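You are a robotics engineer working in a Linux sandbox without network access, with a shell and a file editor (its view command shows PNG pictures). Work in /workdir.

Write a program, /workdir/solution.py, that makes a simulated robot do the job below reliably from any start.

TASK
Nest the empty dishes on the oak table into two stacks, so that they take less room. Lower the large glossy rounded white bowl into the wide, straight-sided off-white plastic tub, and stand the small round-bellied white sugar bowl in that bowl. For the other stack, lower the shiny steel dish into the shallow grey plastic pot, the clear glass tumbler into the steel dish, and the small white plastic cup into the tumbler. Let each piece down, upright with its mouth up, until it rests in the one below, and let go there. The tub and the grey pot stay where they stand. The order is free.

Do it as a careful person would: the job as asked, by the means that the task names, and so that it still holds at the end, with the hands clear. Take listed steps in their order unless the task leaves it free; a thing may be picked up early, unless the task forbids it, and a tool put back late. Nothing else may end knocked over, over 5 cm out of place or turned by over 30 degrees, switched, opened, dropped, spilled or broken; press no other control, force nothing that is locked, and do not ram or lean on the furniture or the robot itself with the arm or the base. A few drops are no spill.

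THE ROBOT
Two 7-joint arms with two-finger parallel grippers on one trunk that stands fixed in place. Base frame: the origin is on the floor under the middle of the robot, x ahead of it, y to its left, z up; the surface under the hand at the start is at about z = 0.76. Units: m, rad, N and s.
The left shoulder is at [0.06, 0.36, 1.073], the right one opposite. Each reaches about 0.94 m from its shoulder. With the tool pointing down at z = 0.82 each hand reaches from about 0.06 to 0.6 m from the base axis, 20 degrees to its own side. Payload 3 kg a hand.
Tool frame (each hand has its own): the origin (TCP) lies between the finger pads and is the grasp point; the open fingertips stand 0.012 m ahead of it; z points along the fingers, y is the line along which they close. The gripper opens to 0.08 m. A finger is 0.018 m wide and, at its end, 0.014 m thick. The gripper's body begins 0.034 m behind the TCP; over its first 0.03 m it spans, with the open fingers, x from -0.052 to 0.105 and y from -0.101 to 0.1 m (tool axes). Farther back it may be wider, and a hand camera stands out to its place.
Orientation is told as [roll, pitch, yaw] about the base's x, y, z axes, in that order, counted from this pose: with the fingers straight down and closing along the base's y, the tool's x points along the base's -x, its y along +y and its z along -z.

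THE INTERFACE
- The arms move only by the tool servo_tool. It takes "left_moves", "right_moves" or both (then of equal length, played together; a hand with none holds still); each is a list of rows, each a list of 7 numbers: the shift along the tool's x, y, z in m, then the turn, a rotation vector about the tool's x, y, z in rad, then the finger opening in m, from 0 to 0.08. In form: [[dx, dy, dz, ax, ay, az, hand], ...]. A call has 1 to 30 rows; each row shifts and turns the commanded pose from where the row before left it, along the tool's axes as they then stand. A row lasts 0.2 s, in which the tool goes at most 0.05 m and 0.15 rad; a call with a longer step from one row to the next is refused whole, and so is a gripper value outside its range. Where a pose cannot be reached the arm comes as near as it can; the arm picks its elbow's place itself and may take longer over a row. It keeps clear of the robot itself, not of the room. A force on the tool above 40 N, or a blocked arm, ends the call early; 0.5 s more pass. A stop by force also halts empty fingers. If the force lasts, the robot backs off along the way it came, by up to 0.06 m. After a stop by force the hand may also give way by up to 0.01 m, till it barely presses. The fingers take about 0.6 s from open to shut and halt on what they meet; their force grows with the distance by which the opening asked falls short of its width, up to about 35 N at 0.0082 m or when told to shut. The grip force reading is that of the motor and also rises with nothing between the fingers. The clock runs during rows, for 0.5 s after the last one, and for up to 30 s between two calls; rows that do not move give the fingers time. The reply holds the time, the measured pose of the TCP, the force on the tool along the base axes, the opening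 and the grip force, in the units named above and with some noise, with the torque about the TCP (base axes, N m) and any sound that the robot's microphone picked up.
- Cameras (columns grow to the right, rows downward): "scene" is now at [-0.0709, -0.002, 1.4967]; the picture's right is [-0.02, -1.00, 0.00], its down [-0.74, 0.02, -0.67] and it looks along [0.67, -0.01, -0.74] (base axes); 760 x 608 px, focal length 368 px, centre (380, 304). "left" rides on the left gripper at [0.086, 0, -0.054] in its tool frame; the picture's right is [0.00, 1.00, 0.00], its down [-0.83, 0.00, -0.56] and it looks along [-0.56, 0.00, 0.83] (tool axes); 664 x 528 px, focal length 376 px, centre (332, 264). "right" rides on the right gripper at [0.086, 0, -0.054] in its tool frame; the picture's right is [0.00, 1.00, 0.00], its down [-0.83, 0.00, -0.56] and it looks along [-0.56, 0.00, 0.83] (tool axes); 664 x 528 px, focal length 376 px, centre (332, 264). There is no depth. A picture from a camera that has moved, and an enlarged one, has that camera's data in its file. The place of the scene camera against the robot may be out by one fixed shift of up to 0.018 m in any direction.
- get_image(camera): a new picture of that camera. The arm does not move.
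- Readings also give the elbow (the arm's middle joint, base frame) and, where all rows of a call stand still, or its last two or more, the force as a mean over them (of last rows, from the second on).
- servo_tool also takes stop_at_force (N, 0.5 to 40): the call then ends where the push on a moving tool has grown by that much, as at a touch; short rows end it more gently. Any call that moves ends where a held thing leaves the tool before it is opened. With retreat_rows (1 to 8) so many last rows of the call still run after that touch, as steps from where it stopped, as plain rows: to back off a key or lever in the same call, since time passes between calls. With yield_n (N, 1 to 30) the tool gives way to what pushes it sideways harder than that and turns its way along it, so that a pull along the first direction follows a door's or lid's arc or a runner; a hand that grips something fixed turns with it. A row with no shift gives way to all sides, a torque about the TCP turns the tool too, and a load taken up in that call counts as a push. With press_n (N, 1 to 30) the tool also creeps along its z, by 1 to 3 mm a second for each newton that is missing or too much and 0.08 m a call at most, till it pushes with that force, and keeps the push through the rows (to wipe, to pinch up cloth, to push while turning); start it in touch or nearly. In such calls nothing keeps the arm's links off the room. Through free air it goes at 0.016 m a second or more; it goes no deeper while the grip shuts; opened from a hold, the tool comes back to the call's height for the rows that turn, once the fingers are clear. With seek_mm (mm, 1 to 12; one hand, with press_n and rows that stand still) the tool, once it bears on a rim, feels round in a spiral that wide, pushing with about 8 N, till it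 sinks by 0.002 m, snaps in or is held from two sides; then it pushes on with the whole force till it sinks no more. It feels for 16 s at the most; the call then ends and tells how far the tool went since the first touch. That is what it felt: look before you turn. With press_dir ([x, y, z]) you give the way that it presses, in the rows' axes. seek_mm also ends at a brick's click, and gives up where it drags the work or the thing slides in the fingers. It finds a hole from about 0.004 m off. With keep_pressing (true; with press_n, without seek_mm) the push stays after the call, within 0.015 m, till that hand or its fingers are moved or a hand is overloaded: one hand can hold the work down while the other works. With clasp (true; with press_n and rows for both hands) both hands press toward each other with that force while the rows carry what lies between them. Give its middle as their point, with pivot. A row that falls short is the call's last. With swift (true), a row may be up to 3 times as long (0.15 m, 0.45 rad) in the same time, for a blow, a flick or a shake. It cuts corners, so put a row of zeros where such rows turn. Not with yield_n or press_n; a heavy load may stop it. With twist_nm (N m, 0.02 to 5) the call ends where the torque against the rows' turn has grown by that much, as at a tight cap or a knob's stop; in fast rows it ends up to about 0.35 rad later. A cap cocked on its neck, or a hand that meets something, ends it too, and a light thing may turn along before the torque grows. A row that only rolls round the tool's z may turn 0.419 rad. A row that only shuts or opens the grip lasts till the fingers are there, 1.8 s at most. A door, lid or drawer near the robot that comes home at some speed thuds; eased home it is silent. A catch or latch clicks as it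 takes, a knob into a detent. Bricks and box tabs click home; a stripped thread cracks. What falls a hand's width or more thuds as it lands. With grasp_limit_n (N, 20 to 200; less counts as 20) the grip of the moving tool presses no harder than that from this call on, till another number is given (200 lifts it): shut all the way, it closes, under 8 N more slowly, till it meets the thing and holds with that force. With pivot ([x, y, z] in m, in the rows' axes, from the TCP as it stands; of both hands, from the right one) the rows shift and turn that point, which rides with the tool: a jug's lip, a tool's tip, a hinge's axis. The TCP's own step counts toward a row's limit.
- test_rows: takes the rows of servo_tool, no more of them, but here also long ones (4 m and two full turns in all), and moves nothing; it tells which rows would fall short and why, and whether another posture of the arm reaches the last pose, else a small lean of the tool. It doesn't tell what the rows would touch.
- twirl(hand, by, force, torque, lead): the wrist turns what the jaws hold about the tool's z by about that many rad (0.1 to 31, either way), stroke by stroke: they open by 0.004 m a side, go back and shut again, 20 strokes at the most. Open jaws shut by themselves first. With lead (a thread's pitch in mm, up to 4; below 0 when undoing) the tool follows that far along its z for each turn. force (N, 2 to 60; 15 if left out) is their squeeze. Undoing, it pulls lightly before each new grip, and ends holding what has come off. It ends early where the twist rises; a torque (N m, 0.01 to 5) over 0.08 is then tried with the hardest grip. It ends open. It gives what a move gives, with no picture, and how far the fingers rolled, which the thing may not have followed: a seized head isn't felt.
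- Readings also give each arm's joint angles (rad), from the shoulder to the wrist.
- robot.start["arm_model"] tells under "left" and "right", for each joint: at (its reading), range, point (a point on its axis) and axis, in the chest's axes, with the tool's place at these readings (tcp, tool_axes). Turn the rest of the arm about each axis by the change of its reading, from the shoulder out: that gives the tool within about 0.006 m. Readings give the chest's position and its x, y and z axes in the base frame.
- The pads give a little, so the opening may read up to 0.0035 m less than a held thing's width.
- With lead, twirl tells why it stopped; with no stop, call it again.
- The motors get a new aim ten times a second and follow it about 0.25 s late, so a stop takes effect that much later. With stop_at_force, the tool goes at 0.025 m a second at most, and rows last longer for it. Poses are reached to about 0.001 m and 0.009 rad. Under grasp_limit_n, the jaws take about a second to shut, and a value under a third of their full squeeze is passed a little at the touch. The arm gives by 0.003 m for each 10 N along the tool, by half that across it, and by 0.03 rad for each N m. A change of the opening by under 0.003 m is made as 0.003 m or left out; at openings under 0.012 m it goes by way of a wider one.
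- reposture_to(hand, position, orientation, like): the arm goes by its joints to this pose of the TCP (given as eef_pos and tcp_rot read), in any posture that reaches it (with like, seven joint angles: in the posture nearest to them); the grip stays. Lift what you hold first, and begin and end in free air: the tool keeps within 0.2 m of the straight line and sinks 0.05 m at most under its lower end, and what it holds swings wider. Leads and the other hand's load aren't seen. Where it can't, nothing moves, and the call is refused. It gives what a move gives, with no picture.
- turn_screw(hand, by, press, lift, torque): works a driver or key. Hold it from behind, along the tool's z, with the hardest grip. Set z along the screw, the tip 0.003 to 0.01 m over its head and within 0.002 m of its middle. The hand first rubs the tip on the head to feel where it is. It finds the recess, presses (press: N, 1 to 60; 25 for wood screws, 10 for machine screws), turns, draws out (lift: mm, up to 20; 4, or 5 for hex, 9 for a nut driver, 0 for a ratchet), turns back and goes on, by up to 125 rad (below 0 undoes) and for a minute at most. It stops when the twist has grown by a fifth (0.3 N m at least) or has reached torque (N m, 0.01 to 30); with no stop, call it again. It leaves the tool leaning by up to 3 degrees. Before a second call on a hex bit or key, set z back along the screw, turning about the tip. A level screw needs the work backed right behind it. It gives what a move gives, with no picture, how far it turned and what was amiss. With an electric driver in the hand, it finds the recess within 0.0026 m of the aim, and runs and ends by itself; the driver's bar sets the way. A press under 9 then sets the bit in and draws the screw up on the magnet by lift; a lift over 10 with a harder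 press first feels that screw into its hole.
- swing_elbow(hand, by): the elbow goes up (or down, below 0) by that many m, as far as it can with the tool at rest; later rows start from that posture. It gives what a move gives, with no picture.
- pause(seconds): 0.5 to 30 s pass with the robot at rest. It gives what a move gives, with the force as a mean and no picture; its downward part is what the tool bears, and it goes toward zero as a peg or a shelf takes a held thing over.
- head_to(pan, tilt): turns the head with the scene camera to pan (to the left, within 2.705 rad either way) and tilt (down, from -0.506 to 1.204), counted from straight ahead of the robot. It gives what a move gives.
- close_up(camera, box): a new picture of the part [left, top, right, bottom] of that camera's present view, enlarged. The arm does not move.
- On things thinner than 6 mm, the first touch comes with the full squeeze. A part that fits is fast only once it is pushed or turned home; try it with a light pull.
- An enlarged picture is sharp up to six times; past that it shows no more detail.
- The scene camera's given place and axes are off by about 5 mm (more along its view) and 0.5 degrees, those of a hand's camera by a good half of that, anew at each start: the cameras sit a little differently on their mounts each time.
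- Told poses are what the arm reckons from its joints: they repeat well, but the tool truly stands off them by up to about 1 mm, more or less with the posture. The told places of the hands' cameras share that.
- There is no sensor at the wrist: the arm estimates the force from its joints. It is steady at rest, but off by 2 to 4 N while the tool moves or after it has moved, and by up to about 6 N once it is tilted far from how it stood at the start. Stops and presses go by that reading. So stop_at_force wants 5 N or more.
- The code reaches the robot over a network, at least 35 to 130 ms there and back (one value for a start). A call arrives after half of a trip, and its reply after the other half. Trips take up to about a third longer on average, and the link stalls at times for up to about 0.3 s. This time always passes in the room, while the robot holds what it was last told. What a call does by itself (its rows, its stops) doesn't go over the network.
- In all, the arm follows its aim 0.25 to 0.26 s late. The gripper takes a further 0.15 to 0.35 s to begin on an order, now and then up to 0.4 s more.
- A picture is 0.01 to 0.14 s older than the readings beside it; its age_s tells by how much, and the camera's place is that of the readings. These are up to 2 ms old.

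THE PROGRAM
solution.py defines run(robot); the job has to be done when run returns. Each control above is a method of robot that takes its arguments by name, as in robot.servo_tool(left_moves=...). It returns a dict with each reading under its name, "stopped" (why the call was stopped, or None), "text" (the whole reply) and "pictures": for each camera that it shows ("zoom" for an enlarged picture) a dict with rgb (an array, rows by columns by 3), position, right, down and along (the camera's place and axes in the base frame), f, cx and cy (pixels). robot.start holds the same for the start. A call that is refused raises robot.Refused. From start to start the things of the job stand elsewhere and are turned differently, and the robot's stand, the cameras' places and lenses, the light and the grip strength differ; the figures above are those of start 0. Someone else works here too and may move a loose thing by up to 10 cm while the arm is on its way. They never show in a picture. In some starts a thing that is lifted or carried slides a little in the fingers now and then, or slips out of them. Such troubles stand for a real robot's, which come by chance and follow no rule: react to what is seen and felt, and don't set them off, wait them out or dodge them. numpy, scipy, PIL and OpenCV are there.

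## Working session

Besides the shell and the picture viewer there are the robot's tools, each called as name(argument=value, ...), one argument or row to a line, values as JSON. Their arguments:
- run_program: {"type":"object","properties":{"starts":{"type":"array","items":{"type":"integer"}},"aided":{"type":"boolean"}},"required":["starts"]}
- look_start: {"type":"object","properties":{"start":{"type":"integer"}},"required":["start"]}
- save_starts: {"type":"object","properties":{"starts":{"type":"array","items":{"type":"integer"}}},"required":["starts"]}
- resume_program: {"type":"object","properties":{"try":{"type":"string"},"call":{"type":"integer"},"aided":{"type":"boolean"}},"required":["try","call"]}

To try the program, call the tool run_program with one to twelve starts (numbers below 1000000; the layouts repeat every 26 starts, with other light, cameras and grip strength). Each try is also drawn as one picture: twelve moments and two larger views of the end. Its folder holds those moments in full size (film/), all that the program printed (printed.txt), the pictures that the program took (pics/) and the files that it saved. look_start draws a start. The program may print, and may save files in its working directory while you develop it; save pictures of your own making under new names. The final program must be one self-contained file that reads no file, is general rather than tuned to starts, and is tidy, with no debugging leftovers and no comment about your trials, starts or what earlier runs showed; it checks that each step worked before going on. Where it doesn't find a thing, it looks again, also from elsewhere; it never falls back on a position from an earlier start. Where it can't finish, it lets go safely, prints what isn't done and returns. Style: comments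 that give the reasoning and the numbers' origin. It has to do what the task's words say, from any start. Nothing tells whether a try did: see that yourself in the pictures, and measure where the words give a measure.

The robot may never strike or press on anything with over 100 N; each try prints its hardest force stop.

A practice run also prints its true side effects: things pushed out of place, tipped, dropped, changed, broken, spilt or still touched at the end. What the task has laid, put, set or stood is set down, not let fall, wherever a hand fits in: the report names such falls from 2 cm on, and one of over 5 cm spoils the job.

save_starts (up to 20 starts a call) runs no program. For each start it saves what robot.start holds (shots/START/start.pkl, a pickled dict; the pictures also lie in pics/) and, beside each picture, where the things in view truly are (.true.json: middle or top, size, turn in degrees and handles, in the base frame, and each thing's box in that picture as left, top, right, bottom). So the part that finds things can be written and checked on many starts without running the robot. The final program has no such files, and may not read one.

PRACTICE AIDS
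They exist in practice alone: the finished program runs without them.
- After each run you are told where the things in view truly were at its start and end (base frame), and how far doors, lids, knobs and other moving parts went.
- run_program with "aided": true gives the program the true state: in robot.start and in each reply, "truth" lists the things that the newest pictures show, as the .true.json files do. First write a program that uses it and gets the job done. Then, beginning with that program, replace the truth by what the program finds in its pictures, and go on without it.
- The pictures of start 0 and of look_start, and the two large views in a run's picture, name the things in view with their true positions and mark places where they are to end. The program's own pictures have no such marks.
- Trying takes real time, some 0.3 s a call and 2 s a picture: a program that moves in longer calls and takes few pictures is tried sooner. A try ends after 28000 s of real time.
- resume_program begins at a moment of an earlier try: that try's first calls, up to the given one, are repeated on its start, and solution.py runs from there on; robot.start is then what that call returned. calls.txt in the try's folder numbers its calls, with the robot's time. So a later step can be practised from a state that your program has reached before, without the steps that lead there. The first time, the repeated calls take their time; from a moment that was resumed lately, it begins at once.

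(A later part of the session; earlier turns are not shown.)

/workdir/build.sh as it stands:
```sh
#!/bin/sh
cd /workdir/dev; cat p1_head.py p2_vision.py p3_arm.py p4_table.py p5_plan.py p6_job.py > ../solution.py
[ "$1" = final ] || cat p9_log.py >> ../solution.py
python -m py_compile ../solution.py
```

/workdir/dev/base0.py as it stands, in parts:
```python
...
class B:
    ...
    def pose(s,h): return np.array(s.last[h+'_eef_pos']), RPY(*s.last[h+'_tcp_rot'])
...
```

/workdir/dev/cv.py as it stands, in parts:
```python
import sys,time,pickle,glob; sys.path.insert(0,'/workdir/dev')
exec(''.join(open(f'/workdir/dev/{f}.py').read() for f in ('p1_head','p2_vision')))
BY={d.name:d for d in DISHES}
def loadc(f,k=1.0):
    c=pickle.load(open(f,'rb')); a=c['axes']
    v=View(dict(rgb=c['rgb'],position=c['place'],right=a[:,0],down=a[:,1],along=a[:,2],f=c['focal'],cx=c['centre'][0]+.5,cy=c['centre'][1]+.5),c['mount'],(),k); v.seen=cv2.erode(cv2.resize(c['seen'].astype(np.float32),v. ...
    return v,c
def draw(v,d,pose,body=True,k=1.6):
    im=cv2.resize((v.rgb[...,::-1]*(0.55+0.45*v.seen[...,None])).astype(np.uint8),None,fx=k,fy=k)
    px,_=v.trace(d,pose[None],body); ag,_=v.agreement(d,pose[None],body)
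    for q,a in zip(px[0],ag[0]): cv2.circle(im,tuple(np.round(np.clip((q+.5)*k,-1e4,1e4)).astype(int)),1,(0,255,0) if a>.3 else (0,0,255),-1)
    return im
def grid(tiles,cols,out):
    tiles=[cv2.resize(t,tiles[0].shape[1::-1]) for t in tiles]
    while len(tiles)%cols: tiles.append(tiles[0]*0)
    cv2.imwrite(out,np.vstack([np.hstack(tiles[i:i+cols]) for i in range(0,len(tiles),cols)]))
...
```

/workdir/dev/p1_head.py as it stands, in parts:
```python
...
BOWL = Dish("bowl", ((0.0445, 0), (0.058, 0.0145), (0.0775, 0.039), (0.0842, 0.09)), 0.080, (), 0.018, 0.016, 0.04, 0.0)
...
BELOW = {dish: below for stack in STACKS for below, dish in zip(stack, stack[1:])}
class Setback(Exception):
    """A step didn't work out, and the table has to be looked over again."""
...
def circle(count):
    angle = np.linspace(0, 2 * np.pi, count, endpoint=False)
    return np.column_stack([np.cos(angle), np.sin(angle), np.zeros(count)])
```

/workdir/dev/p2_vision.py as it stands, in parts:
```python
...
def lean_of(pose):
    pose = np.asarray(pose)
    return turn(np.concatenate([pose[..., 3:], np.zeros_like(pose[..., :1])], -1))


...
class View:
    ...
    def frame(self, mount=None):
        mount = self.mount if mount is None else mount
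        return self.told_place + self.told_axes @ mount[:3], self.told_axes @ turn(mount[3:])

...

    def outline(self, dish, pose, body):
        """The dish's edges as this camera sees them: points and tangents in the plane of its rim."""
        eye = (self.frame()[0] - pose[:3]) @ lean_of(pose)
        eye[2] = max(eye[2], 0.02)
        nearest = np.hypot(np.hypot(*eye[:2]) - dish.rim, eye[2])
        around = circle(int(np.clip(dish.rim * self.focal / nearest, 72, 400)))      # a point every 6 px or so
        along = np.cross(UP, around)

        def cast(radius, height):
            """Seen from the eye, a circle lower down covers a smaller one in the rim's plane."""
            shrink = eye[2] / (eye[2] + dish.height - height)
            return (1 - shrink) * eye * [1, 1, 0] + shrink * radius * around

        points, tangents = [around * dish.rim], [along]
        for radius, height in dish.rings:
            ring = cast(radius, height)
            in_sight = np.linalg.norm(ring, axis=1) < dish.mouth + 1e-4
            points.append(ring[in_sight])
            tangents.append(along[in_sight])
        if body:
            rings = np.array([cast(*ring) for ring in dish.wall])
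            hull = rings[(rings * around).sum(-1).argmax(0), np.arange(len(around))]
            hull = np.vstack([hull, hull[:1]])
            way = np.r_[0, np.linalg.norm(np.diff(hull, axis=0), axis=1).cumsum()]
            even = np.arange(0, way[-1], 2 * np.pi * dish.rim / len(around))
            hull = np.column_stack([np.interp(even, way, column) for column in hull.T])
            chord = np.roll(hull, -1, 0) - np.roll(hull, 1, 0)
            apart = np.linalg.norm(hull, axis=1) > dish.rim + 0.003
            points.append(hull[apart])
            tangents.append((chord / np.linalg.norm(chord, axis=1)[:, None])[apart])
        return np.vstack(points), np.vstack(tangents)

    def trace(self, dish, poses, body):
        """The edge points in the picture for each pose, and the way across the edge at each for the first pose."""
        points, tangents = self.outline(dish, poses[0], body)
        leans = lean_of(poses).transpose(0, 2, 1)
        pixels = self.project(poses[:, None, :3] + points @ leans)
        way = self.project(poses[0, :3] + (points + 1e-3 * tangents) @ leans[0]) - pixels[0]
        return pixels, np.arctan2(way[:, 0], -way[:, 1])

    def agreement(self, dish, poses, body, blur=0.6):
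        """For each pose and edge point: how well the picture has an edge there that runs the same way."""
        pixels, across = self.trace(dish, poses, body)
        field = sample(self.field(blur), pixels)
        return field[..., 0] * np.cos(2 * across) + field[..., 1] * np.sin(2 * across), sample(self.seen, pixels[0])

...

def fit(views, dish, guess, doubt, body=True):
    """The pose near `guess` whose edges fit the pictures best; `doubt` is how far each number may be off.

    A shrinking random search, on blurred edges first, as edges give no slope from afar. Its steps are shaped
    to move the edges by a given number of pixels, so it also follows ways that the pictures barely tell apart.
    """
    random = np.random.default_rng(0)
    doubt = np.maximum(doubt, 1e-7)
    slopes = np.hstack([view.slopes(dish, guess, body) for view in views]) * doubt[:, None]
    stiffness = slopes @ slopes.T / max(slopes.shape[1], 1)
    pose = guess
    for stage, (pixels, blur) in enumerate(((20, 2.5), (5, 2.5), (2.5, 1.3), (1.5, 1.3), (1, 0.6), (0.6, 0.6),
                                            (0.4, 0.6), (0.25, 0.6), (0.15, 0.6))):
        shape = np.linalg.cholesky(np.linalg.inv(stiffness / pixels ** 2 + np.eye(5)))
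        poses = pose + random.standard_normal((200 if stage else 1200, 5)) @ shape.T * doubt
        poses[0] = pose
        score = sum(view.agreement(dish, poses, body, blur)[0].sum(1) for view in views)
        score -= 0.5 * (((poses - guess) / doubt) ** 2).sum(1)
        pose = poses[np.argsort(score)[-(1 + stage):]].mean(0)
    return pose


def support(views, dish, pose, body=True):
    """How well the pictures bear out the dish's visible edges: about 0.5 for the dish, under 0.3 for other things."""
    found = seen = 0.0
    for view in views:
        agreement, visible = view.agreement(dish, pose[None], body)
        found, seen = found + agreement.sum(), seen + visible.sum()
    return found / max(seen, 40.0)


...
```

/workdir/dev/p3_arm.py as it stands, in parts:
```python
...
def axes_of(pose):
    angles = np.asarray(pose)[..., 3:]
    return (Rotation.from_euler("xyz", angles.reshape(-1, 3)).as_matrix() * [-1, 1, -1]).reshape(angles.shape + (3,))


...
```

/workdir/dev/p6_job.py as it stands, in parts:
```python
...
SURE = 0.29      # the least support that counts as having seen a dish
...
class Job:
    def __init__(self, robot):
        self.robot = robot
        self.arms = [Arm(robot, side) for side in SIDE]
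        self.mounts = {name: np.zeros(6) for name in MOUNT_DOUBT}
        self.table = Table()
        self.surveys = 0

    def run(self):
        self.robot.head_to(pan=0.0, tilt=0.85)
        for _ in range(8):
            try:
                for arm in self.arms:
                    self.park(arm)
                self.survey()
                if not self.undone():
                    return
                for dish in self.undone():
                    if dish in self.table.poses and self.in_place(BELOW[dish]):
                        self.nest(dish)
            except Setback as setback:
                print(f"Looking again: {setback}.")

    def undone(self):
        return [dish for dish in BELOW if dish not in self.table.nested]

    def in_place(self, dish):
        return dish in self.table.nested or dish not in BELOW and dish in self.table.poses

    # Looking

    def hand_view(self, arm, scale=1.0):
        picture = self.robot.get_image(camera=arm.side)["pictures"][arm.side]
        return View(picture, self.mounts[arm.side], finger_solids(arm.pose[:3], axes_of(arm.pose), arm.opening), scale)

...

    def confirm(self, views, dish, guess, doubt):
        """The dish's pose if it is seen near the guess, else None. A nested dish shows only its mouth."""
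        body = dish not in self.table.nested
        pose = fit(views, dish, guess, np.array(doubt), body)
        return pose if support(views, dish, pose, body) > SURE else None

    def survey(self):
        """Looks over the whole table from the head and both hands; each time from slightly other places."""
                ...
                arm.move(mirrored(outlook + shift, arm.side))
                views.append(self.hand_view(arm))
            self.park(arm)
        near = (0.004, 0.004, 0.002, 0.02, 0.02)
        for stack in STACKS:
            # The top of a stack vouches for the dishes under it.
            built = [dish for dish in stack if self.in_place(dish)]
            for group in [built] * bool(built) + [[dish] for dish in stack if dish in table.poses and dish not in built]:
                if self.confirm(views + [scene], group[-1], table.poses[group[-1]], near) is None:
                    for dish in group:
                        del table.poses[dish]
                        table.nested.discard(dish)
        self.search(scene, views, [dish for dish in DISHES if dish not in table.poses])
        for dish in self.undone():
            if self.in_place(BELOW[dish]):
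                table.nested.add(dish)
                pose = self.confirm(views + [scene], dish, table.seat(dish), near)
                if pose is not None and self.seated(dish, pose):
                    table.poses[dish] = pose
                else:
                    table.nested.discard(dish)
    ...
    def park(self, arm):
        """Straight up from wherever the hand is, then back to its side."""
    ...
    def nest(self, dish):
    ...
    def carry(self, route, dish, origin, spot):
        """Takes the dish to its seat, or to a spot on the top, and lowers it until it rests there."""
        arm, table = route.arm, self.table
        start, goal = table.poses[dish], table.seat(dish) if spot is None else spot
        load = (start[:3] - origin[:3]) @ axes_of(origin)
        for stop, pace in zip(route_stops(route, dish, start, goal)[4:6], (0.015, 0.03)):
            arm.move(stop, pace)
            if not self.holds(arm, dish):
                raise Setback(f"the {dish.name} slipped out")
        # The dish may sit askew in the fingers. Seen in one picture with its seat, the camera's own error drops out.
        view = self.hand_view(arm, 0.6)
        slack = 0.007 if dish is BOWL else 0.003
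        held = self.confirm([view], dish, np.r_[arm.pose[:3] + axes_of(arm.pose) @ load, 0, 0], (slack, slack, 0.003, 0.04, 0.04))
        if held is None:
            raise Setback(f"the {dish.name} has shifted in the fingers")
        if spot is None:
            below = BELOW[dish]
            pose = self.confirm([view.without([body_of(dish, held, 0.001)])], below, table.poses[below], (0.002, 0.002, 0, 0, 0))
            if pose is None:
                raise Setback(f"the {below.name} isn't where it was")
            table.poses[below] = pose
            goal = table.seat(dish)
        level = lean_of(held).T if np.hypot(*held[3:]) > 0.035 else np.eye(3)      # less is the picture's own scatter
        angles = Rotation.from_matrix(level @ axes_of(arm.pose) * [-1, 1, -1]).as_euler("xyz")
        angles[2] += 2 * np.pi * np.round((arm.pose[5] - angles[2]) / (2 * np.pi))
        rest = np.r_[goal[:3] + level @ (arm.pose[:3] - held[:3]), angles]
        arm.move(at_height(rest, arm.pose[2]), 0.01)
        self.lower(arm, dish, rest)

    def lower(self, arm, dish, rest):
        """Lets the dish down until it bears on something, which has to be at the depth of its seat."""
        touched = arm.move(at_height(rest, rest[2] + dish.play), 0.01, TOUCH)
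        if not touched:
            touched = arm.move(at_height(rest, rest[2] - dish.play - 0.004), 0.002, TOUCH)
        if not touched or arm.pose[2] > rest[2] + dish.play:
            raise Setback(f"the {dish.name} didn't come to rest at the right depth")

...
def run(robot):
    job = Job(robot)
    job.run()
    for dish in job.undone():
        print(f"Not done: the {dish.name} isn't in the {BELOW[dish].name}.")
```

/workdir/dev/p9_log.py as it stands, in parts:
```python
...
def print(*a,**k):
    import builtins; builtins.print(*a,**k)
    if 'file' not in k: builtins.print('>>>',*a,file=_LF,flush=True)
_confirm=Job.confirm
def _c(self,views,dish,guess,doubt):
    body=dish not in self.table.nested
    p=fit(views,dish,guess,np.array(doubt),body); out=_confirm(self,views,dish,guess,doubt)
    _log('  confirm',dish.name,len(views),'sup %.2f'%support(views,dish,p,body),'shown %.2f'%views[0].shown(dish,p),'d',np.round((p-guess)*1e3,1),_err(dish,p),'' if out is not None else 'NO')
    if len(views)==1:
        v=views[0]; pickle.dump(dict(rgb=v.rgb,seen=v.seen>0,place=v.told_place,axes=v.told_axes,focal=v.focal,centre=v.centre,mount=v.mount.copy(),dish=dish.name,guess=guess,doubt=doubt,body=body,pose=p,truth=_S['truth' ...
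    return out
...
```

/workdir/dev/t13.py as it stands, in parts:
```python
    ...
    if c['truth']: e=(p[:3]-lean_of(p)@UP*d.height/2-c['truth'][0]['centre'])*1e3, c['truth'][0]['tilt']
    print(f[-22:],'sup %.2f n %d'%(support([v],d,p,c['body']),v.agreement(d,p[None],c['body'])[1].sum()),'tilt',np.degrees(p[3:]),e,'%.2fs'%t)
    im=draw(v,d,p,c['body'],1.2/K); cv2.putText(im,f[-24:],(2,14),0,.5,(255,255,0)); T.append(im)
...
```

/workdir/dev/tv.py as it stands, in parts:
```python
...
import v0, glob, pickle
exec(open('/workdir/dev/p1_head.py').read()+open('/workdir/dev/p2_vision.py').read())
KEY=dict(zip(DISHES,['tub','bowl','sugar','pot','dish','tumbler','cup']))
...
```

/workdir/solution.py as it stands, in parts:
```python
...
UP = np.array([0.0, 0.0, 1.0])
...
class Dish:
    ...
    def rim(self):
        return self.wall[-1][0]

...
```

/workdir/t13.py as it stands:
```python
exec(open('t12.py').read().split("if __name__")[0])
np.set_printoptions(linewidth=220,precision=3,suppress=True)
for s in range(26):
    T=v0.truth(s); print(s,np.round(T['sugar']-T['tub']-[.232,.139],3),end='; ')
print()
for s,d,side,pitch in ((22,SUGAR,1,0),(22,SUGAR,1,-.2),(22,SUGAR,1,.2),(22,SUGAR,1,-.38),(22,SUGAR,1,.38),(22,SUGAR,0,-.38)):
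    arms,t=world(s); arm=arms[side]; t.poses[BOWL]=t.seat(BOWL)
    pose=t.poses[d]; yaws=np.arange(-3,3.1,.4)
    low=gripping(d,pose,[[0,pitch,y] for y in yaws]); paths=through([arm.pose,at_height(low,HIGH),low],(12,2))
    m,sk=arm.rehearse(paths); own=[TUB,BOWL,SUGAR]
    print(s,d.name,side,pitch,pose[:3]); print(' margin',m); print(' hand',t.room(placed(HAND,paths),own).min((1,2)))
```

View /workdir/pics/a.png

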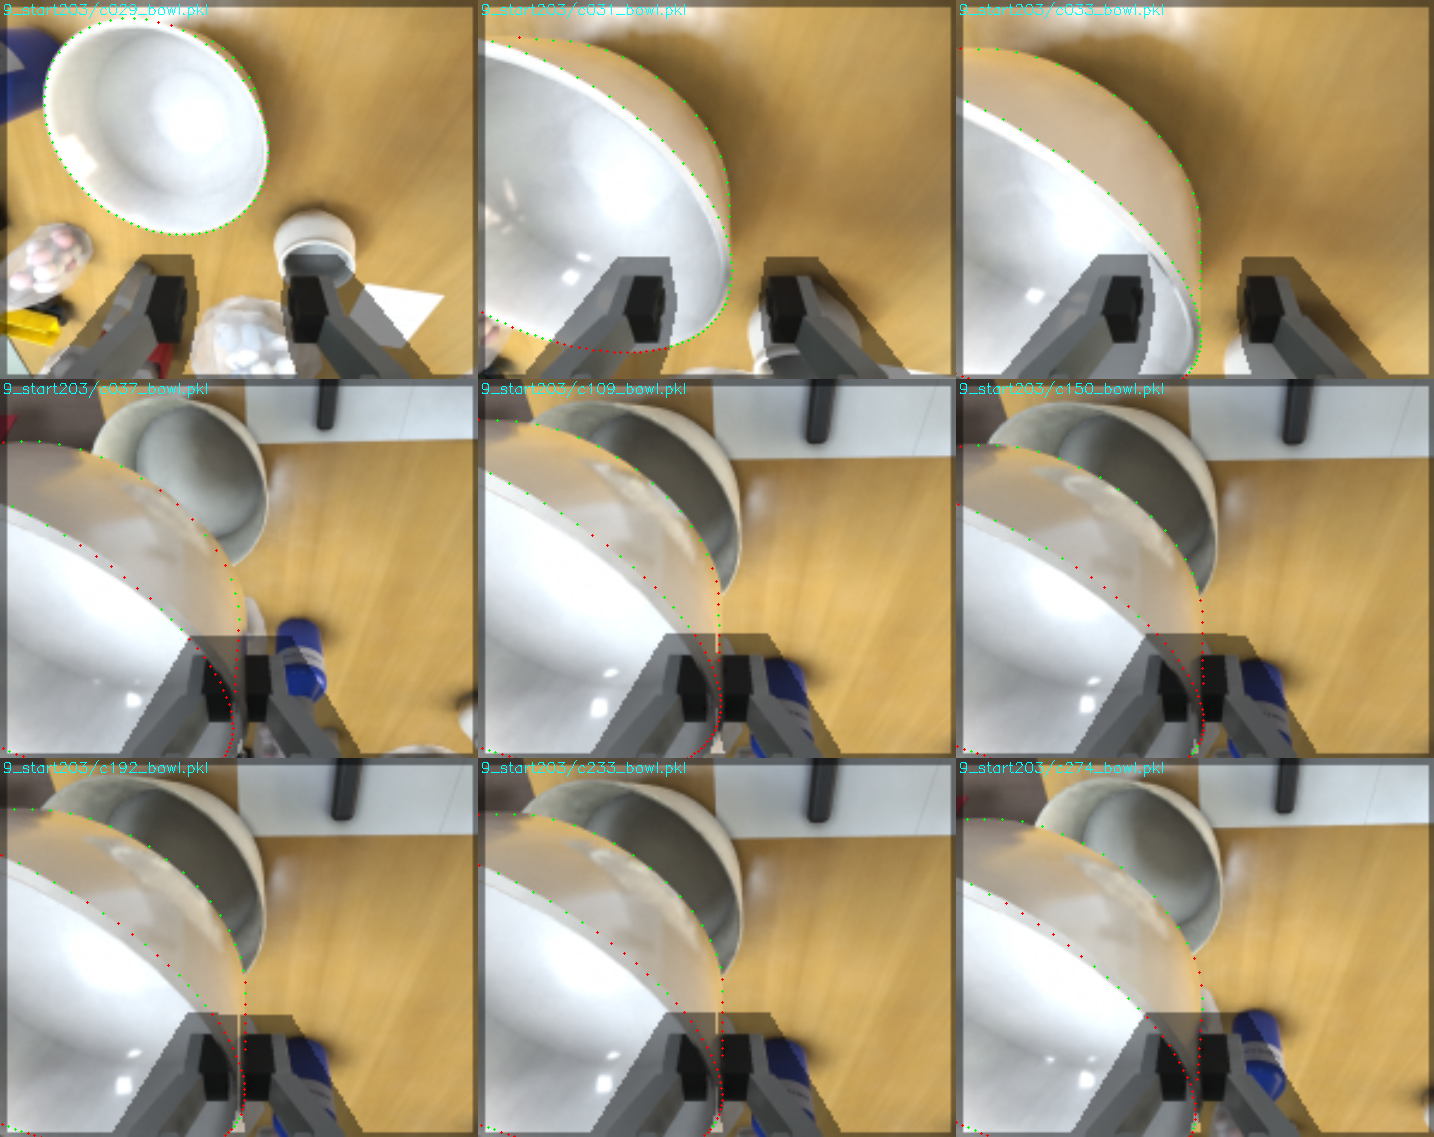

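```bash
cd /workdir; cat > dev/t14.py <<'E'
import sys; sys.path.insert(0,'/workdir/dev')
from cv import *
np.set_printoptions(precision=1,suppress=True)
def fit2(views, dish, guess, doubt, body=True, seed=0, N=300):
    random = np.random.default_rng(seed)
    doubt = np.maximum(doubt, 1e-7)
    slopes = np.hstack([view.slopes(dish, guess, body) for view in views]) * doubt[:, None]
    stiffness = slopes @ slopes.T / max(slopes.shape[1], 1)
    best = guess[None]
    for stage,(pixels, blur, keep) in enumerate(((25, 2.5, 40), (5, 2.5, 30), (3,2.5,24), (2.5, 1.3, 20), (1.5, 1.3, 16),(1, 1.3, 12), (1, 0.6, 10), (0.6, 0.6, 8),(0.4, 0.6, 6), (0.25, 0.6, 6), (0.15, 0.6, 6))):
        shape = np.linalg.cholesky(np.linalg.inv(stiffness / pixels ** 2 + np.eye(5)))
        n=N if stage else 5*N
        poses = np.vstack([best, best[np.arange(n)%len(best)] + random.standard_normal((n, 5)) @ shape.T * doubt])
        score = sum(view.agreement(dish, poses, body, blur)[0].sum(1) for view in views)
        score -= 0.5 * (((poses - guess) / doubt) ** 2).sum(1)
        best = poses[np.argsort(-score)[:keep]]
    return best.mean(0)
T=[]; import os; K=float(os.environ.get('K',1))
for f in sys.argv[2:]:
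    v,c=loadc(f,K); d=BY[c['dish']]
    for seed in range(3):
        t=time.time(); p=fit2([v],d,c['guess'],np.array(c['doubt']),c['body'],seed); t=time.time()-t
        e=(p[:3]-lean_of(p)@UP*d.height/2-c['truth'][0]['centre'])*1e3, c['truth'][0]['tilt']
        print(f[-22:],'sup %.2f n %d'%(support([v],d,p,c['body']),v.agreement(d,p[None],c['body'])[1].sum()),'tilt',np.degrees(p[3:]),e,'%.2fs'%t)
    im=draw(v,d,p,c['body'],1.2/K); cv2.putText(im,f[-24:],(2,14),0,.5,(255,255,0)); T.append(im)
grid(T,int(sys.argv[1]),'/workdir/pics/a.png')
E
for K in 1 0.6; do K=$K python dev/t14.py 3 runs/009_start203/c{037,109,150,192,233,274}_bowl.pkl; echo; done
```

```text
start203/c037_bowl.pkl sup 0.31 n 82 tilt [-1.7  1.9] (array([-0.4, -4.7, -0.1]), 2) 0.11s
start203/c037_bowl.pkl sup 0.32 n 88 tilt [-1.6  2.1] (array([-0.3, -4.9, -0.8]), 2) 0.08s
start203/c037_bowl.pkl sup 0.32 n 86 tilt [-1.5  2.1] (array([-0.3, -4.8, -0.8]), 2) 0.08s
start203/c109_bowl.pkl sup 0.30 n 109 tilt [-0.5  0.8] (array([ 0.6, -2.1, -2.6]), 1) 0.09s
start203/c109_bowl.pkl sup 0.42 n 92 tilt [-1.   0.3] (array([-0.2, -0.5,  0.7]), 1) 0.08s
start203/c109_bowl.pkl sup 0.27 n 108 tilt [-0.8  0.6] (array([ 0.7, -2.4, -2.1]), 1) 0.08s
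start203/c150_bowl.pkl sup 0.26 n 93 tilt [0.7 2.6] (array([ 0.3, -0.9, -3.2]), 1) 0.08s
start203/c150_bowl.pkl sup 0.20 n 84 tilt [-0.1  2.4] (array([-2.2, -1.7,  0. ]), 1) 0.08s
start203/c150_bowl.pkl sup 0.34 n 83 tilt [0.4 1.9] (array([ 0.2, -0.2, -0.9]), 1) 0.07s
start203/c192_bowl.pkl sup 0.33 n 99 tilt [0.2 0.1] (array([ 1.6, -1.1, -1.2]), 1) 0.08s
start203/c192_bowl.pkl sup 0.40 n 100 tilt [0.3 0.5] (array([ 0.8, -0.5, -1. ]), 1) 0.08s
start203/c192_bowl.pkl sup 0.30 n 108 tilt [ 0.9 -0.1] (array([ 6. , -2. , -1.8]), 1) 0.07s
start203/c233_bowl.pkl sup 0.35 n 98 tilt [0.7 1.2] (array([ 1.1,  0.3, -1.4]), 1) 0.08s
start203/c233_bowl.pkl sup 0.42 n 93 tilt [0.2 0.9] (array([ 1. , -0.2, -0.4]), 1) 0.08s
start203/c233_bowl.pkl sup 0.30 n 107 tilt [-1.3  1.4] (array([ 0.4, -2.9, -0.7]), 1) 0.07s
start203/c274_bowl.pkl sup 0.29 n 103 tilt [-0.8  1.9] (array([-0. , -2.9, -1.6]), 1) 0.09s
start203/c274_bowl.pkl sup 0.29 n 103 tilt [-1.5  2.4] (array([-0.6, -3.4, -1.3]), 1) 0.08s
start203/c274_bowl.pkl sup 0.30 n 105 tilt [-1.2  2.1] (array([-0.3, -3.1, -1.4]), 1) 0.08s

start203/c037_bowl.pkl sup 0.38 n 44 tilt [1.4 1.9] (array([-0.8, -1.2,  1. ]), 2) 0.06s
start203/c037_bowl.pkl sup 0.35 n 41 tilt [-1.1  2.1] (array([-0.3, -4.5, -1.3]), 2) 0.05s
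start203/c037_bowl.pkl sup 0.33 n 45 tilt [-0.9  2.5] (array([-0.4, -5.6, -2.8]), 2) 0.05s
start203/c109_bowl.pkl sup 0.44 n 52 tilt [0.3 0.4] (array([ 0.6, -0. , -1.7]), 1) 0.06s
start203/c109_bowl.pkl sup 0.42 n 52 tilt [0.9 0.1] (array([ 1. ,  0.1, -2.1]), 1) 0.05s
start203/c109_bowl.pkl sup 0.39 n 54 tilt [-1.1  0.9] (array([ 0. , -2.3, -1.7]), 1) 0.05s
start203/c150_bowl.pkl sup 0.41 n 46 tilt [0.4 1.7] (array([ 0.5, -0.4, -1. ]), 1) 0.05s
start203/c150_bowl.pkl sup 0.42 n 46 tilt [0.3 1.7] (array([ 0.2, -0.4, -0.6]), 1) 0.05s
start203/c150_bowl.pkl sup 0.40 n 47 tilt [0.9 1.5] (array([ 1. , -0.3, -1.7]), 1) 0.05s
start203/c192_bowl.pkl sup 0.42 n 53 tilt [0.1 0.5] (array([ 0.7, -0.9, -1.1]), 1) 0.05s
start203/c192_bowl.pkl sup 0.43 n 53 tilt [0.6 0.3] (array([ 1. , -0.5, -1.3]), 1) 0.05s
start203/c192_bowl.pkl sup 0.42 n 53 tilt [0.5 0.2] (array([ 1.1, -0.9, -1.2]), 1) 0.05s
start203/c233_bowl.pkl sup 0.37 n 52 tilt [-0.8  1.2] (array([ 0.6, -2.2, -0.9]), 1) 0.05s
start203/c233_bowl.pkl sup 0.43 n 50 tilt [0.1 1.1] (array([ 0.5,  0.1, -0.2]), 1) 0.05s
start203/c233_bowl.pkl sup 0.42 n 50 tilt [0.  1.1] (array([ 0.5,  0.1, -0.1]), 1) 0.05s
start203/c274_bowl.pkl sup 0.41 n 48 tilt [1.  2.8] (array([-1.7,  0.1,  0.7]), 1) 0.06s
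start203/c274_bowl.pkl sup 0.34 n 52 tilt [2.6 0.9] (array([ 0.1,  0.7, -1.2]), 1) 0.05s
start203/c274_bowl.pkl sup 0.44 n 50 tilt [1.7 2.2] (array([-0.8,  0.2,  0.2]), 1) 0.06s
```

```bash
cd /workdir; python - <<'E'
p='dev/p2_vision.py'; s=open(p).read()
a=s.index('    def outline('); b=s.index('    def trace(')
s=s[:a]+'''    def outline(self, dish, pose, body):
        """The dish's edges as this camera sees them: points and tangents, counted from the middle of its rim."""
        eye = (self.frame()[0] - pose[:3]) @ lean_of(pose)
        eye[2] = max(eye[2], 0.02)
        nearest = np.hypot(np.hypot(*eye[:2]) - dish.rim, eye[2])
        around = circle(int(np.clip(dish.rim * self.focal / nearest, 72, 400)))      # a point every 6 px or so
        along = np.cross(UP, around)

        def ring(radius, height):
            return radius * around + (height - dish.height) * UP

        def cast(points):
            """Where the lines of sight to these points pass the plane of the rim."""
            return eye + (points - eye) * eye[2] / (eye[2] - points[..., 2:])

        points, tangents = [dish.rim * around], [along]
        for inner in dish.rings:
            in_sight = np.linalg.norm(cast(ring(*inner)), axis=1) < dish.mouth + 1e-4
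            points.append(ring(*inner)[in_sight])
            tangents.append(along[in_sight])
        if body:
            rings = np.array([ring(*outer) for outer in dish.wall])
            hull = rings[(cast(rings) * around).sum(-1).argmax(0), np.arange(len(around))]
            hull = np.vstack([hull, hull[:1]])
            way = np.r_[0, np.linalg.norm(np.diff(cast(hull), axis=0), axis=1).cumsum()]
            even = np.arange(0, way[-1], 2 * np.pi * dish.rim / len(around))
            hull = np.column_stack([np.interp(even, way, column) for column in hull.T])
            chord = np.roll(hull, -1, 0) - np.roll(hull, 1, 0)
            apart = np.linalg.norm(cast(hull), axis=1) > dish.rim + 0.003
            points.append(hull[apart])
            tangents.append((chord / np.linalg.norm(chord, axis=1)[:, None])[apart])
        return np.vstack(points), np.vstack(tangents)

'''+s[b:]
a=s.index('def fit('); b=s.index('def support(')
s=s[:a]+'''def fit(views, dish, guess, doubt, body=True):
    """The pose near `guess` whose edges fit the pictures best.

    `doubt` tells how far each number may be off, or, as five rows, the ways in which the pose may be off.
    This is a shrinking random search, on blurred edges first, as edges give no slope from afar. Its steps are shaped
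    to move the edges by a given number of pixels, so it also follows ways that the pictures barely tell apart.
    """
    random = np.random.default_rng(0)
    ways = np.diag(doubt) if np.ndim(doubt) == 1 else doubt
    slopes = ways @ np.hstack([view.slopes(dish, guess, body) for view in views])
    stiffness = slopes @ slopes.T / max(slopes.shape[1], 1)
    best = np.zeros((1, 5))
    for pixels, blur, count, keep in ((20, 2.5, 1200, 24), (5, 2.5, 240, 16), (2.5, 1.3, 240, 12), (1.5, 1.3, 200, 10),
                                      (1, 0.6, 200, 8), (0.6, 0.6, 160, 6), (0.4, 0.6, 120, 6), (0.2, 0.6, 120, 6)):
        shape = np.linalg.cholesky(np.linalg.inv(stiffness / pixels ** 2 + np.eye(5)))
        tries = np.vstack([best, np.resize(best, (count, 5)) + random.standard_normal((count, 5)) @ shape.T])
        score = sum(view.agreement(dish, guess + tries @ ways, body, blur)[0].sum(1) for view in views)
        best = tries[np.argsort(0.5 * (tries ** 2).sum(1) - score)[:keep]]
    return guess + best.mean(0) @ ways


'''+s[b:]
open(p,'w').write(s)
E
cat > dev/t14.py <<'E'
import sys; sys.path.insert(0,'/workdir/dev')
from cv import *
np.set_printoptions(precision=1,suppress=True)
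T=[]; import os; K=float(os.environ.get('K',1))
C=np.array([[0,1,0],[-.83,0,-.56],[-.56,0,.83]]); C/=np.linalg.norm(C,axis=1)[:,None]
for f in sys.argv[2:]:
    v,c=loadc(f,K); d=BY[c['dish']]
    R=v.told_axes@C; tcp=v.told_place-R@[.086,0,-.054]
    g=c['guess']; lever=g[:3]-tcp
    ways=[]
    for ax,s in ((UP,.09),(R[:,0],.02),(np.cross(UP,R[:,0]),.04)):
        ways.append(np.r_[np.cross(ax,lever),ax[:2]]*s)
    ways.append(np.r_[.002*UP,0,0]); ways.append(np.r_[.0007*R[:,1],0,0])
    t=time.time(); p=fit([v],d,g,np.array(ways),c['body']); t=time.time()-t
    e=(p[:3]-lean_of(p)@UP*d.height/2-c['truth'][0]['centre'])*1e3, c['truth'][0]['tilt']
    print(f[-22:],'sup %.2f n %d'%(support([v],d,p,c['body']),v.agreement(d,p[None],c['body'])[1].sum()),'tilt',np.degrees(p[3:]),e,'%.2fs'%t, np.linalg.solve(np.array(ways).T,p-g))
    im=draw(v,d,p,c['body'],1.2/K); cv2.putText(im,f[-24:],(2,14),0,.5,(255,255,0)); T.append(im)
grid(T,int(sys.argv[1]),'/workdir/pics/a.png')
E
for K in 1 0.67; do K=$K python dev/t13.py 3 runs/009_start203/c{029,031,033,037,109,150,192,233,274,316}_bowl.pkl; K=$K python dev/t14.py 3 runs/009_start203/c{037,109,150,192,233,274,316}_bowl.pkl; echo; done
```

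```text
start203/c029_bowl.pkl sup 0.57 n 114 tilt [0. 0.] (array([ 0.2, -0.3,  1.5]), 0) 0.02s
start203/c031_bowl.pkl sup 0.52 n 147 tilt [0. 0.] (array([-0. , -0.8,  1.7]), 0) 0.04s
start203/c033_bowl.pkl sup 0.53 n 129 tilt [0. 0.] (array([-0. , -0.6,  1.9]), 0) 0.06s
start203/c037_bowl.pkl sup 0.40 n 87 tilt [-0.2  1.7] (array([ 0. , -1. ,  0.1]), 2) 0.05s
start203/c109_bowl.pkl sup 0.44 n 102 tilt [-0.1  0.3] (array([ 0.3, -0.2, -0.6]), 1) 0.06s
start203/c150_bowl.pkl sup 0.37 n 94 tilt [2.2 3. ] (array([ 0.3,  0. , -1.9]), 1) 0.05s
start203/c192_bowl.pkl sup 0.41 n 105 tilt [0.  0.5] (array([ 0.9, -0.6, -0.6]), 1) 0.05s
start203/c233_bowl.pkl sup 0.34 n 118 tilt [2.4 2.8] (array([ 0.6, -0.2, -2.9]), 1) 0.05s
start203/c274_bowl.pkl sup 0.43 n 95 tilt [1.2 2.8] (array([-0.6,  0.5, -0.1]), 1) 0.05s
start203/c316_bowl.pkl sup 0.34 n 96 tilt [2.1 3.8] (array([ 0.4, -0.2, -3.1]), 2) 0.05s
start203/c037_bowl.pkl sup 0.38 n 92 tilt [0.9 3.5] (array([-0.6, -0.8, -0.5]), 2) 0.05s [ 0.9 -0.8 -1.5  0.6  0.2]
start203/c109_bowl.pkl sup 0.43 n 103 tilt [-0.   0.4] (array([ 0.2, -0.2, -0.9]), 1) 0.05s [-0.2  0.  -0.2  0.4  0.1]
start203/c150_bowl.pkl sup 0.40 n 86 tilt [0.1 1.6] (array([ 0.6, -0.6, -0.6]), 1) 0.05s [ 1.  -0.1 -0.7  0.1  0.7]
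start203/c192_bowl.pkl sup 0.42 n 105 tilt [-0.1  0.5] (array([ 0.7, -0.6, -0.4]), 1) 0.05s [ 0.2  0.1 -0.2 -0.3  0. ]
start203/c233_bowl.pkl sup 0.44 n 99 tilt [-0.3  1. ] (array([ 0.6, -0. ,  0.3]), 1) 0.05s [ 0.4  0.2 -0.5 -0.1  0.2]
start203/c274_bowl.pkl sup 0.46 n 88 tilt [-0.5  1.3] (array([-0.4, -0.3,  0.8]), 1) 0.05s [ 0.7  0.4 -0.6  0.5  0. ]
start203/c316_bowl.pkl sup 0.25 n 84 tilt [0.4 2.7] (array([ 0.4, -0.5, -1.4]), 2) 0.05s [ 1.3 -0.4 -1.2  0.2  0.4]

start203/c029_bowl.pkl sup 0.57 n 78 tilt [0. 0.] (array([ 0.2, -0.3,  1.3]), 0) 0.02s
start203/c031_bowl.pkl sup 0.54 n 95 tilt [0. 0.] (array([ 0. , -0.8,  1.6]), 0) 0.03s
start203/c033_bowl.pkl sup 0.54 n 85 tilt [0. 0.] (array([ 0. , -0.7,  1.7]), 0) 0.04s
start203/c037_bowl.pkl sup 0.42 n 53 tilt [0.9 3.1] (array([-0.7, -0.8,  0.2]), 2) 0.04s
start203/c109_bowl.pkl sup 0.43 n 61 tilt [-0.   0.6] (array([ 0.4, -0.7, -1.8]), 1) 0.03s
start203/c150_bowl.pkl sup 0.29 n 55 tilt [1.  2.9] (array([ 0.3, -0.5, -1.4]), 1) 0.04s
start203/c192_bowl.pkl sup 0.44 n 62 tilt [-0.1  0.6] (array([ 0.7, -0.7, -0.5]), 1) 0.03s
start203/c233_bowl.pkl sup 0.44 n 58 tilt [0.1 0.9] (array([ 0.8, -0.2, -0.2]), 1) 0.03s
start203/c274_bowl.pkl sup 0.43 n 58 tilt [1.5 2.7] (array([-0.6,  0.3, -0.5]), 1) 0.04s
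start203/c316_bowl.pkl sup 0.36 n 51 tilt [0.2 2.1] (array([ 0.5, -0.9, -1.5]), 2) 0.03s
start203/c037_bowl.pkl sup 0.29 n 55 tilt [1.  2.8] (array([-0.2, -0.9, -0.9]), 2) 0.04s [ 0.9 -0.8 -1.2  0.4  0. ]
start203/c109_bowl.pkl sup 0.45 n 62 tilt [0.1 0.4] (array([ 0.5, -0.2, -1.3]), 1) 0.03s [-0.2 -0.1 -0.2  0.3 -0. ]
start203/c150_bowl.pkl sup 0.41 n 53 tilt [0.3 1.7] (array([ 0.6, -0.6, -1. ]), 1) 0.03s [ 1.  -0.2 -0.7 -0.   0.5]
start203/c192_bowl.pkl sup 0.44 n 62 tilt [-0.   0.5] (array([ 0.6, -0.6, -0.4]), 1) 0.04s [ 0.2  0.  -0.2 -0.3 -0.1]
start203/c233_bowl.pkl sup 0.45 n 59 tilt [-0.2  1.1] (array([ 0.7, -0.1, -0. ]), 1) 0.03s [ 0.4  0.2 -0.5 -0.3 -0.1]
start203/c274_bowl.pkl sup 0.46 n 54 tilt [-0.1  1.5] (array([-0.2, -0.2,  0.1]), 1) 0.03s [ 0.7  0.1 -0.7  0.3 -0.2]
start203/c316_bowl.pkl sup 0.37 n 50 tilt [0.1 2.1] (array([ 0.6, -1. , -1.4]), 2) 0.03s [ 1.3 -0.1 -0.9 -0.1  0.2]
```

```bash
cd /workdir; python - <<'E'
p='dev/p2_vision.py'; s=open(p).read()
s=s.replace("    return guess + best.mean(0) @ ways","    return guess + best[0] @ ways")
open(p,'w').write(s)
p='dev/p6_job.py'; s=open(p).read()
a=s.index('    def run(self):'); b=s.index('    def undone(')
s=s[:a]+'''    def run(self):
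        """Works until a survey shows both stacks complete, or no dish is left that is worth another try."""
        self.robot.head_to(pan=0.0, tilt=0.85)
        idle = 0
        while idle < 3:
            dish, idle = None, idle + 1
            try:
                for arm in self.arms:
                    self.park(arm)
                self.survey()
                if not self.undone():
                    return
                while dish := self.next_dish():
                    idle = 0
                    self.tries[dish] += 1
                    self.nest(dish)
            except (Setback, self.robot.Refused) as setback:
                print(f"Looking again: {setback}.")

    def next_dish(self):
        """Of the dishes whose seat is ready, the one tried least often, so that one stack doesn't hold up the other."""
        ready = [dish for dish in self.undone()
                 if dish in self.table.poses and self.in_place(BELOW[dish]) and self.tries[dish] < 5]
        return min(ready, key=self.tries.get, default=None)

'''+s[b:]
s=s.replace("        self.surveys = 0\n","        self.surveys = 0\n        self.tries = dict.fromkeys(BELOW, 0)\n")
s=s.replace('''    def confirm(self, views, dish, guess, doubt):''','''    def confirm(self, views, dish, guess, doubt, least=SURE):''')
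s=s.replace("body) > SURE else None","body) > least else None")
s=s.replace('''                if self.confirm(views + [scene], group[-1], table.poses[group[-1]], near) is None:
                    for dish in group:
                        del table.poses[dish]
                        table.nested.discard(dish)
''','''                pose = self.confirm(views + [scene], group[-1], table.poses[group[-1]], near)
                if pose is None:
                    for dish in group:
                        del table.poses[dish]
                        table.nested.discard(dish)
                else:
                    table.poses[group[-1]][:2] = pose[:2]
''')
s=s.replace('''        view = self.hand_view(arm, 0.6)
        slack = 0.007 if dish is BOWL else 0.003
        held = self.confirm([view], dish, np.r_[arm.pose[:3] + axes_of(arm.pose) @ load, 0, 0], (slack, slack, 0.003, 0.04, 0.04))
        if held is None:
            raise Setback(f"the {dish.name} has shifted in the fingers")
''','''        held = self.held_pose(arm, dish, load)
        view = self.hand_view(arm, 0.6)
''')
s=s.replace('''    def lower(self''','''    def held_pose(self, arm, dish, load):
        """How the dish sits in the fingers: between the pads it can only swing about them and slide along them."""
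        axes = axes_of(arm.pose)
        lever = axes @ load
        swings = axes.T * [[0.02], [0.04], [0.09 if dish is BOWL else 0.02]]      # the pinch settles on the wall's flats
        slides = [0.003 * UP, 0.0007 * axes[:, 1]] if dish is BOWL else [0.003 * UP, 0.002 * axes[:, 0]]
        ways = np.vstack([np.hstack([np.cross(swings, lever), swings[:, :2]]), np.pad(slides, ((0, 0), (0, 2)))])
        if dish is not BOWL:
            ways[2] = np.r_[0.0007 * axes[:, 1], 0, 0]
        pose = self.confirm([self.hand_view(arm, 0.45)], dish, np.r_[arm.pose[:3] + lever, 0, 0], ways, 0.2)
        if pose is None:
            raise Setback(f"the {dish.name} has shifted in the fingers")
        return pose

    def lower(self''')
open(p,'w').write(s)
p='dev/p9_log.py'; s=open(p).read()
s=s.replace("def _c(self,views,dish,guess,doubt):","def _c(self,views,dish,guess,doubt,*a):").replace("_confirm(self,views,dish,guess,doubt)","_confirm(self,views,dish,guess,doubt,*a)")
open(p,'w').write(s)
E
./build.sh
```

```text
(no output)
```

run_program(
  starts=[203],
  aided=true,
)

```text
start 203: the program ran to its end; ended at 342 s after 178 calls; force stops 0; side effects: none; picture: runs/010_start203/film.png
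truly, at the start (base frame, m): bowl middle [0.772, -0.15, 0.805], turned -96.0 degrees; white tub top [0.529, -0.44, 0.763], turned -90.0 degrees; sugar bowl middle [0.879, 0.016, 0.792], turned 177.0 degrees; desk bowl top [0.772, -0.15, 0.764], turned -96.0 degrees; coin dish middle [0.587, 0.172, 0.778], turned 97.0 degrees; shelf lid top [0.568, 0.006, 0.764], turned -102.0 degrees; tumbler middle [0.377, 0.321, 0.806], turned -108.0 degrees; coin dish top [0.587, 0.172, 0.762], turned 97.0 degrees; plastic cup middle [0.351, 0.175, 0.805], turned -89.0 degrees; cleaner bottle middle [0.761, -0.301, 0.84], turned -80.0 degrees; silver tinsel bag middle [0.744, -0.414, 0.817]; big carton left flap middle [0.85, -0.526, 1.035], turned to 140.8 degrees (shut 0.0, open 260.0); plastic pot middle [0.568, 0.006, 0.78], turned -102.0 degrees; screwdriver middle [0.398, -0.315, 0.768], turned -86.0 degrees; plastic tub middle [0.529, -0.44, 0.798], turned -90.0 degrees; small speaker middle [0.67, -0.508, 0.815], turned -90.0 degrees
truly, at the end (base frame, m): bowl middle [0.531, -0.439, 0.83], turned 145.0 degrees; sugar bowl middle [0.531, -0.439, 0.822], turned 145.0 degrees; desk bowl top [0.531, -0.44, 0.789], turned 145.0 degrees; coin dish middle [0.57, 0.009, 0.782], turned 108.0 degrees; shelf lid top [0.57, 0.009, 0.764], turned -80.0 degrees; tumbler middle [0.569, 0.013, 0.814], turned -108.0 degrees; coin dish top [0.57, 0.009, 0.766], turned 108.0 degrees; plastic cup middle [0.568, 0.011, 0.825], turned -66.0 degrees; shelf tumbler top [0.569, 0.013, 0.78], turned -108.0 degrees; plastic tub middle [0.531, -0.439, 0.798], turned -89.0 degrees; screwdriver middle [0.398, -0.315, 0.768], turned -86.0 degrees
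truly, parts that move: big carton left flap turns from 0 (shut) to 260 (open) degrees: 140.8 at the start, 140.8 to 140.8 on the way, 140.8 at the end
```

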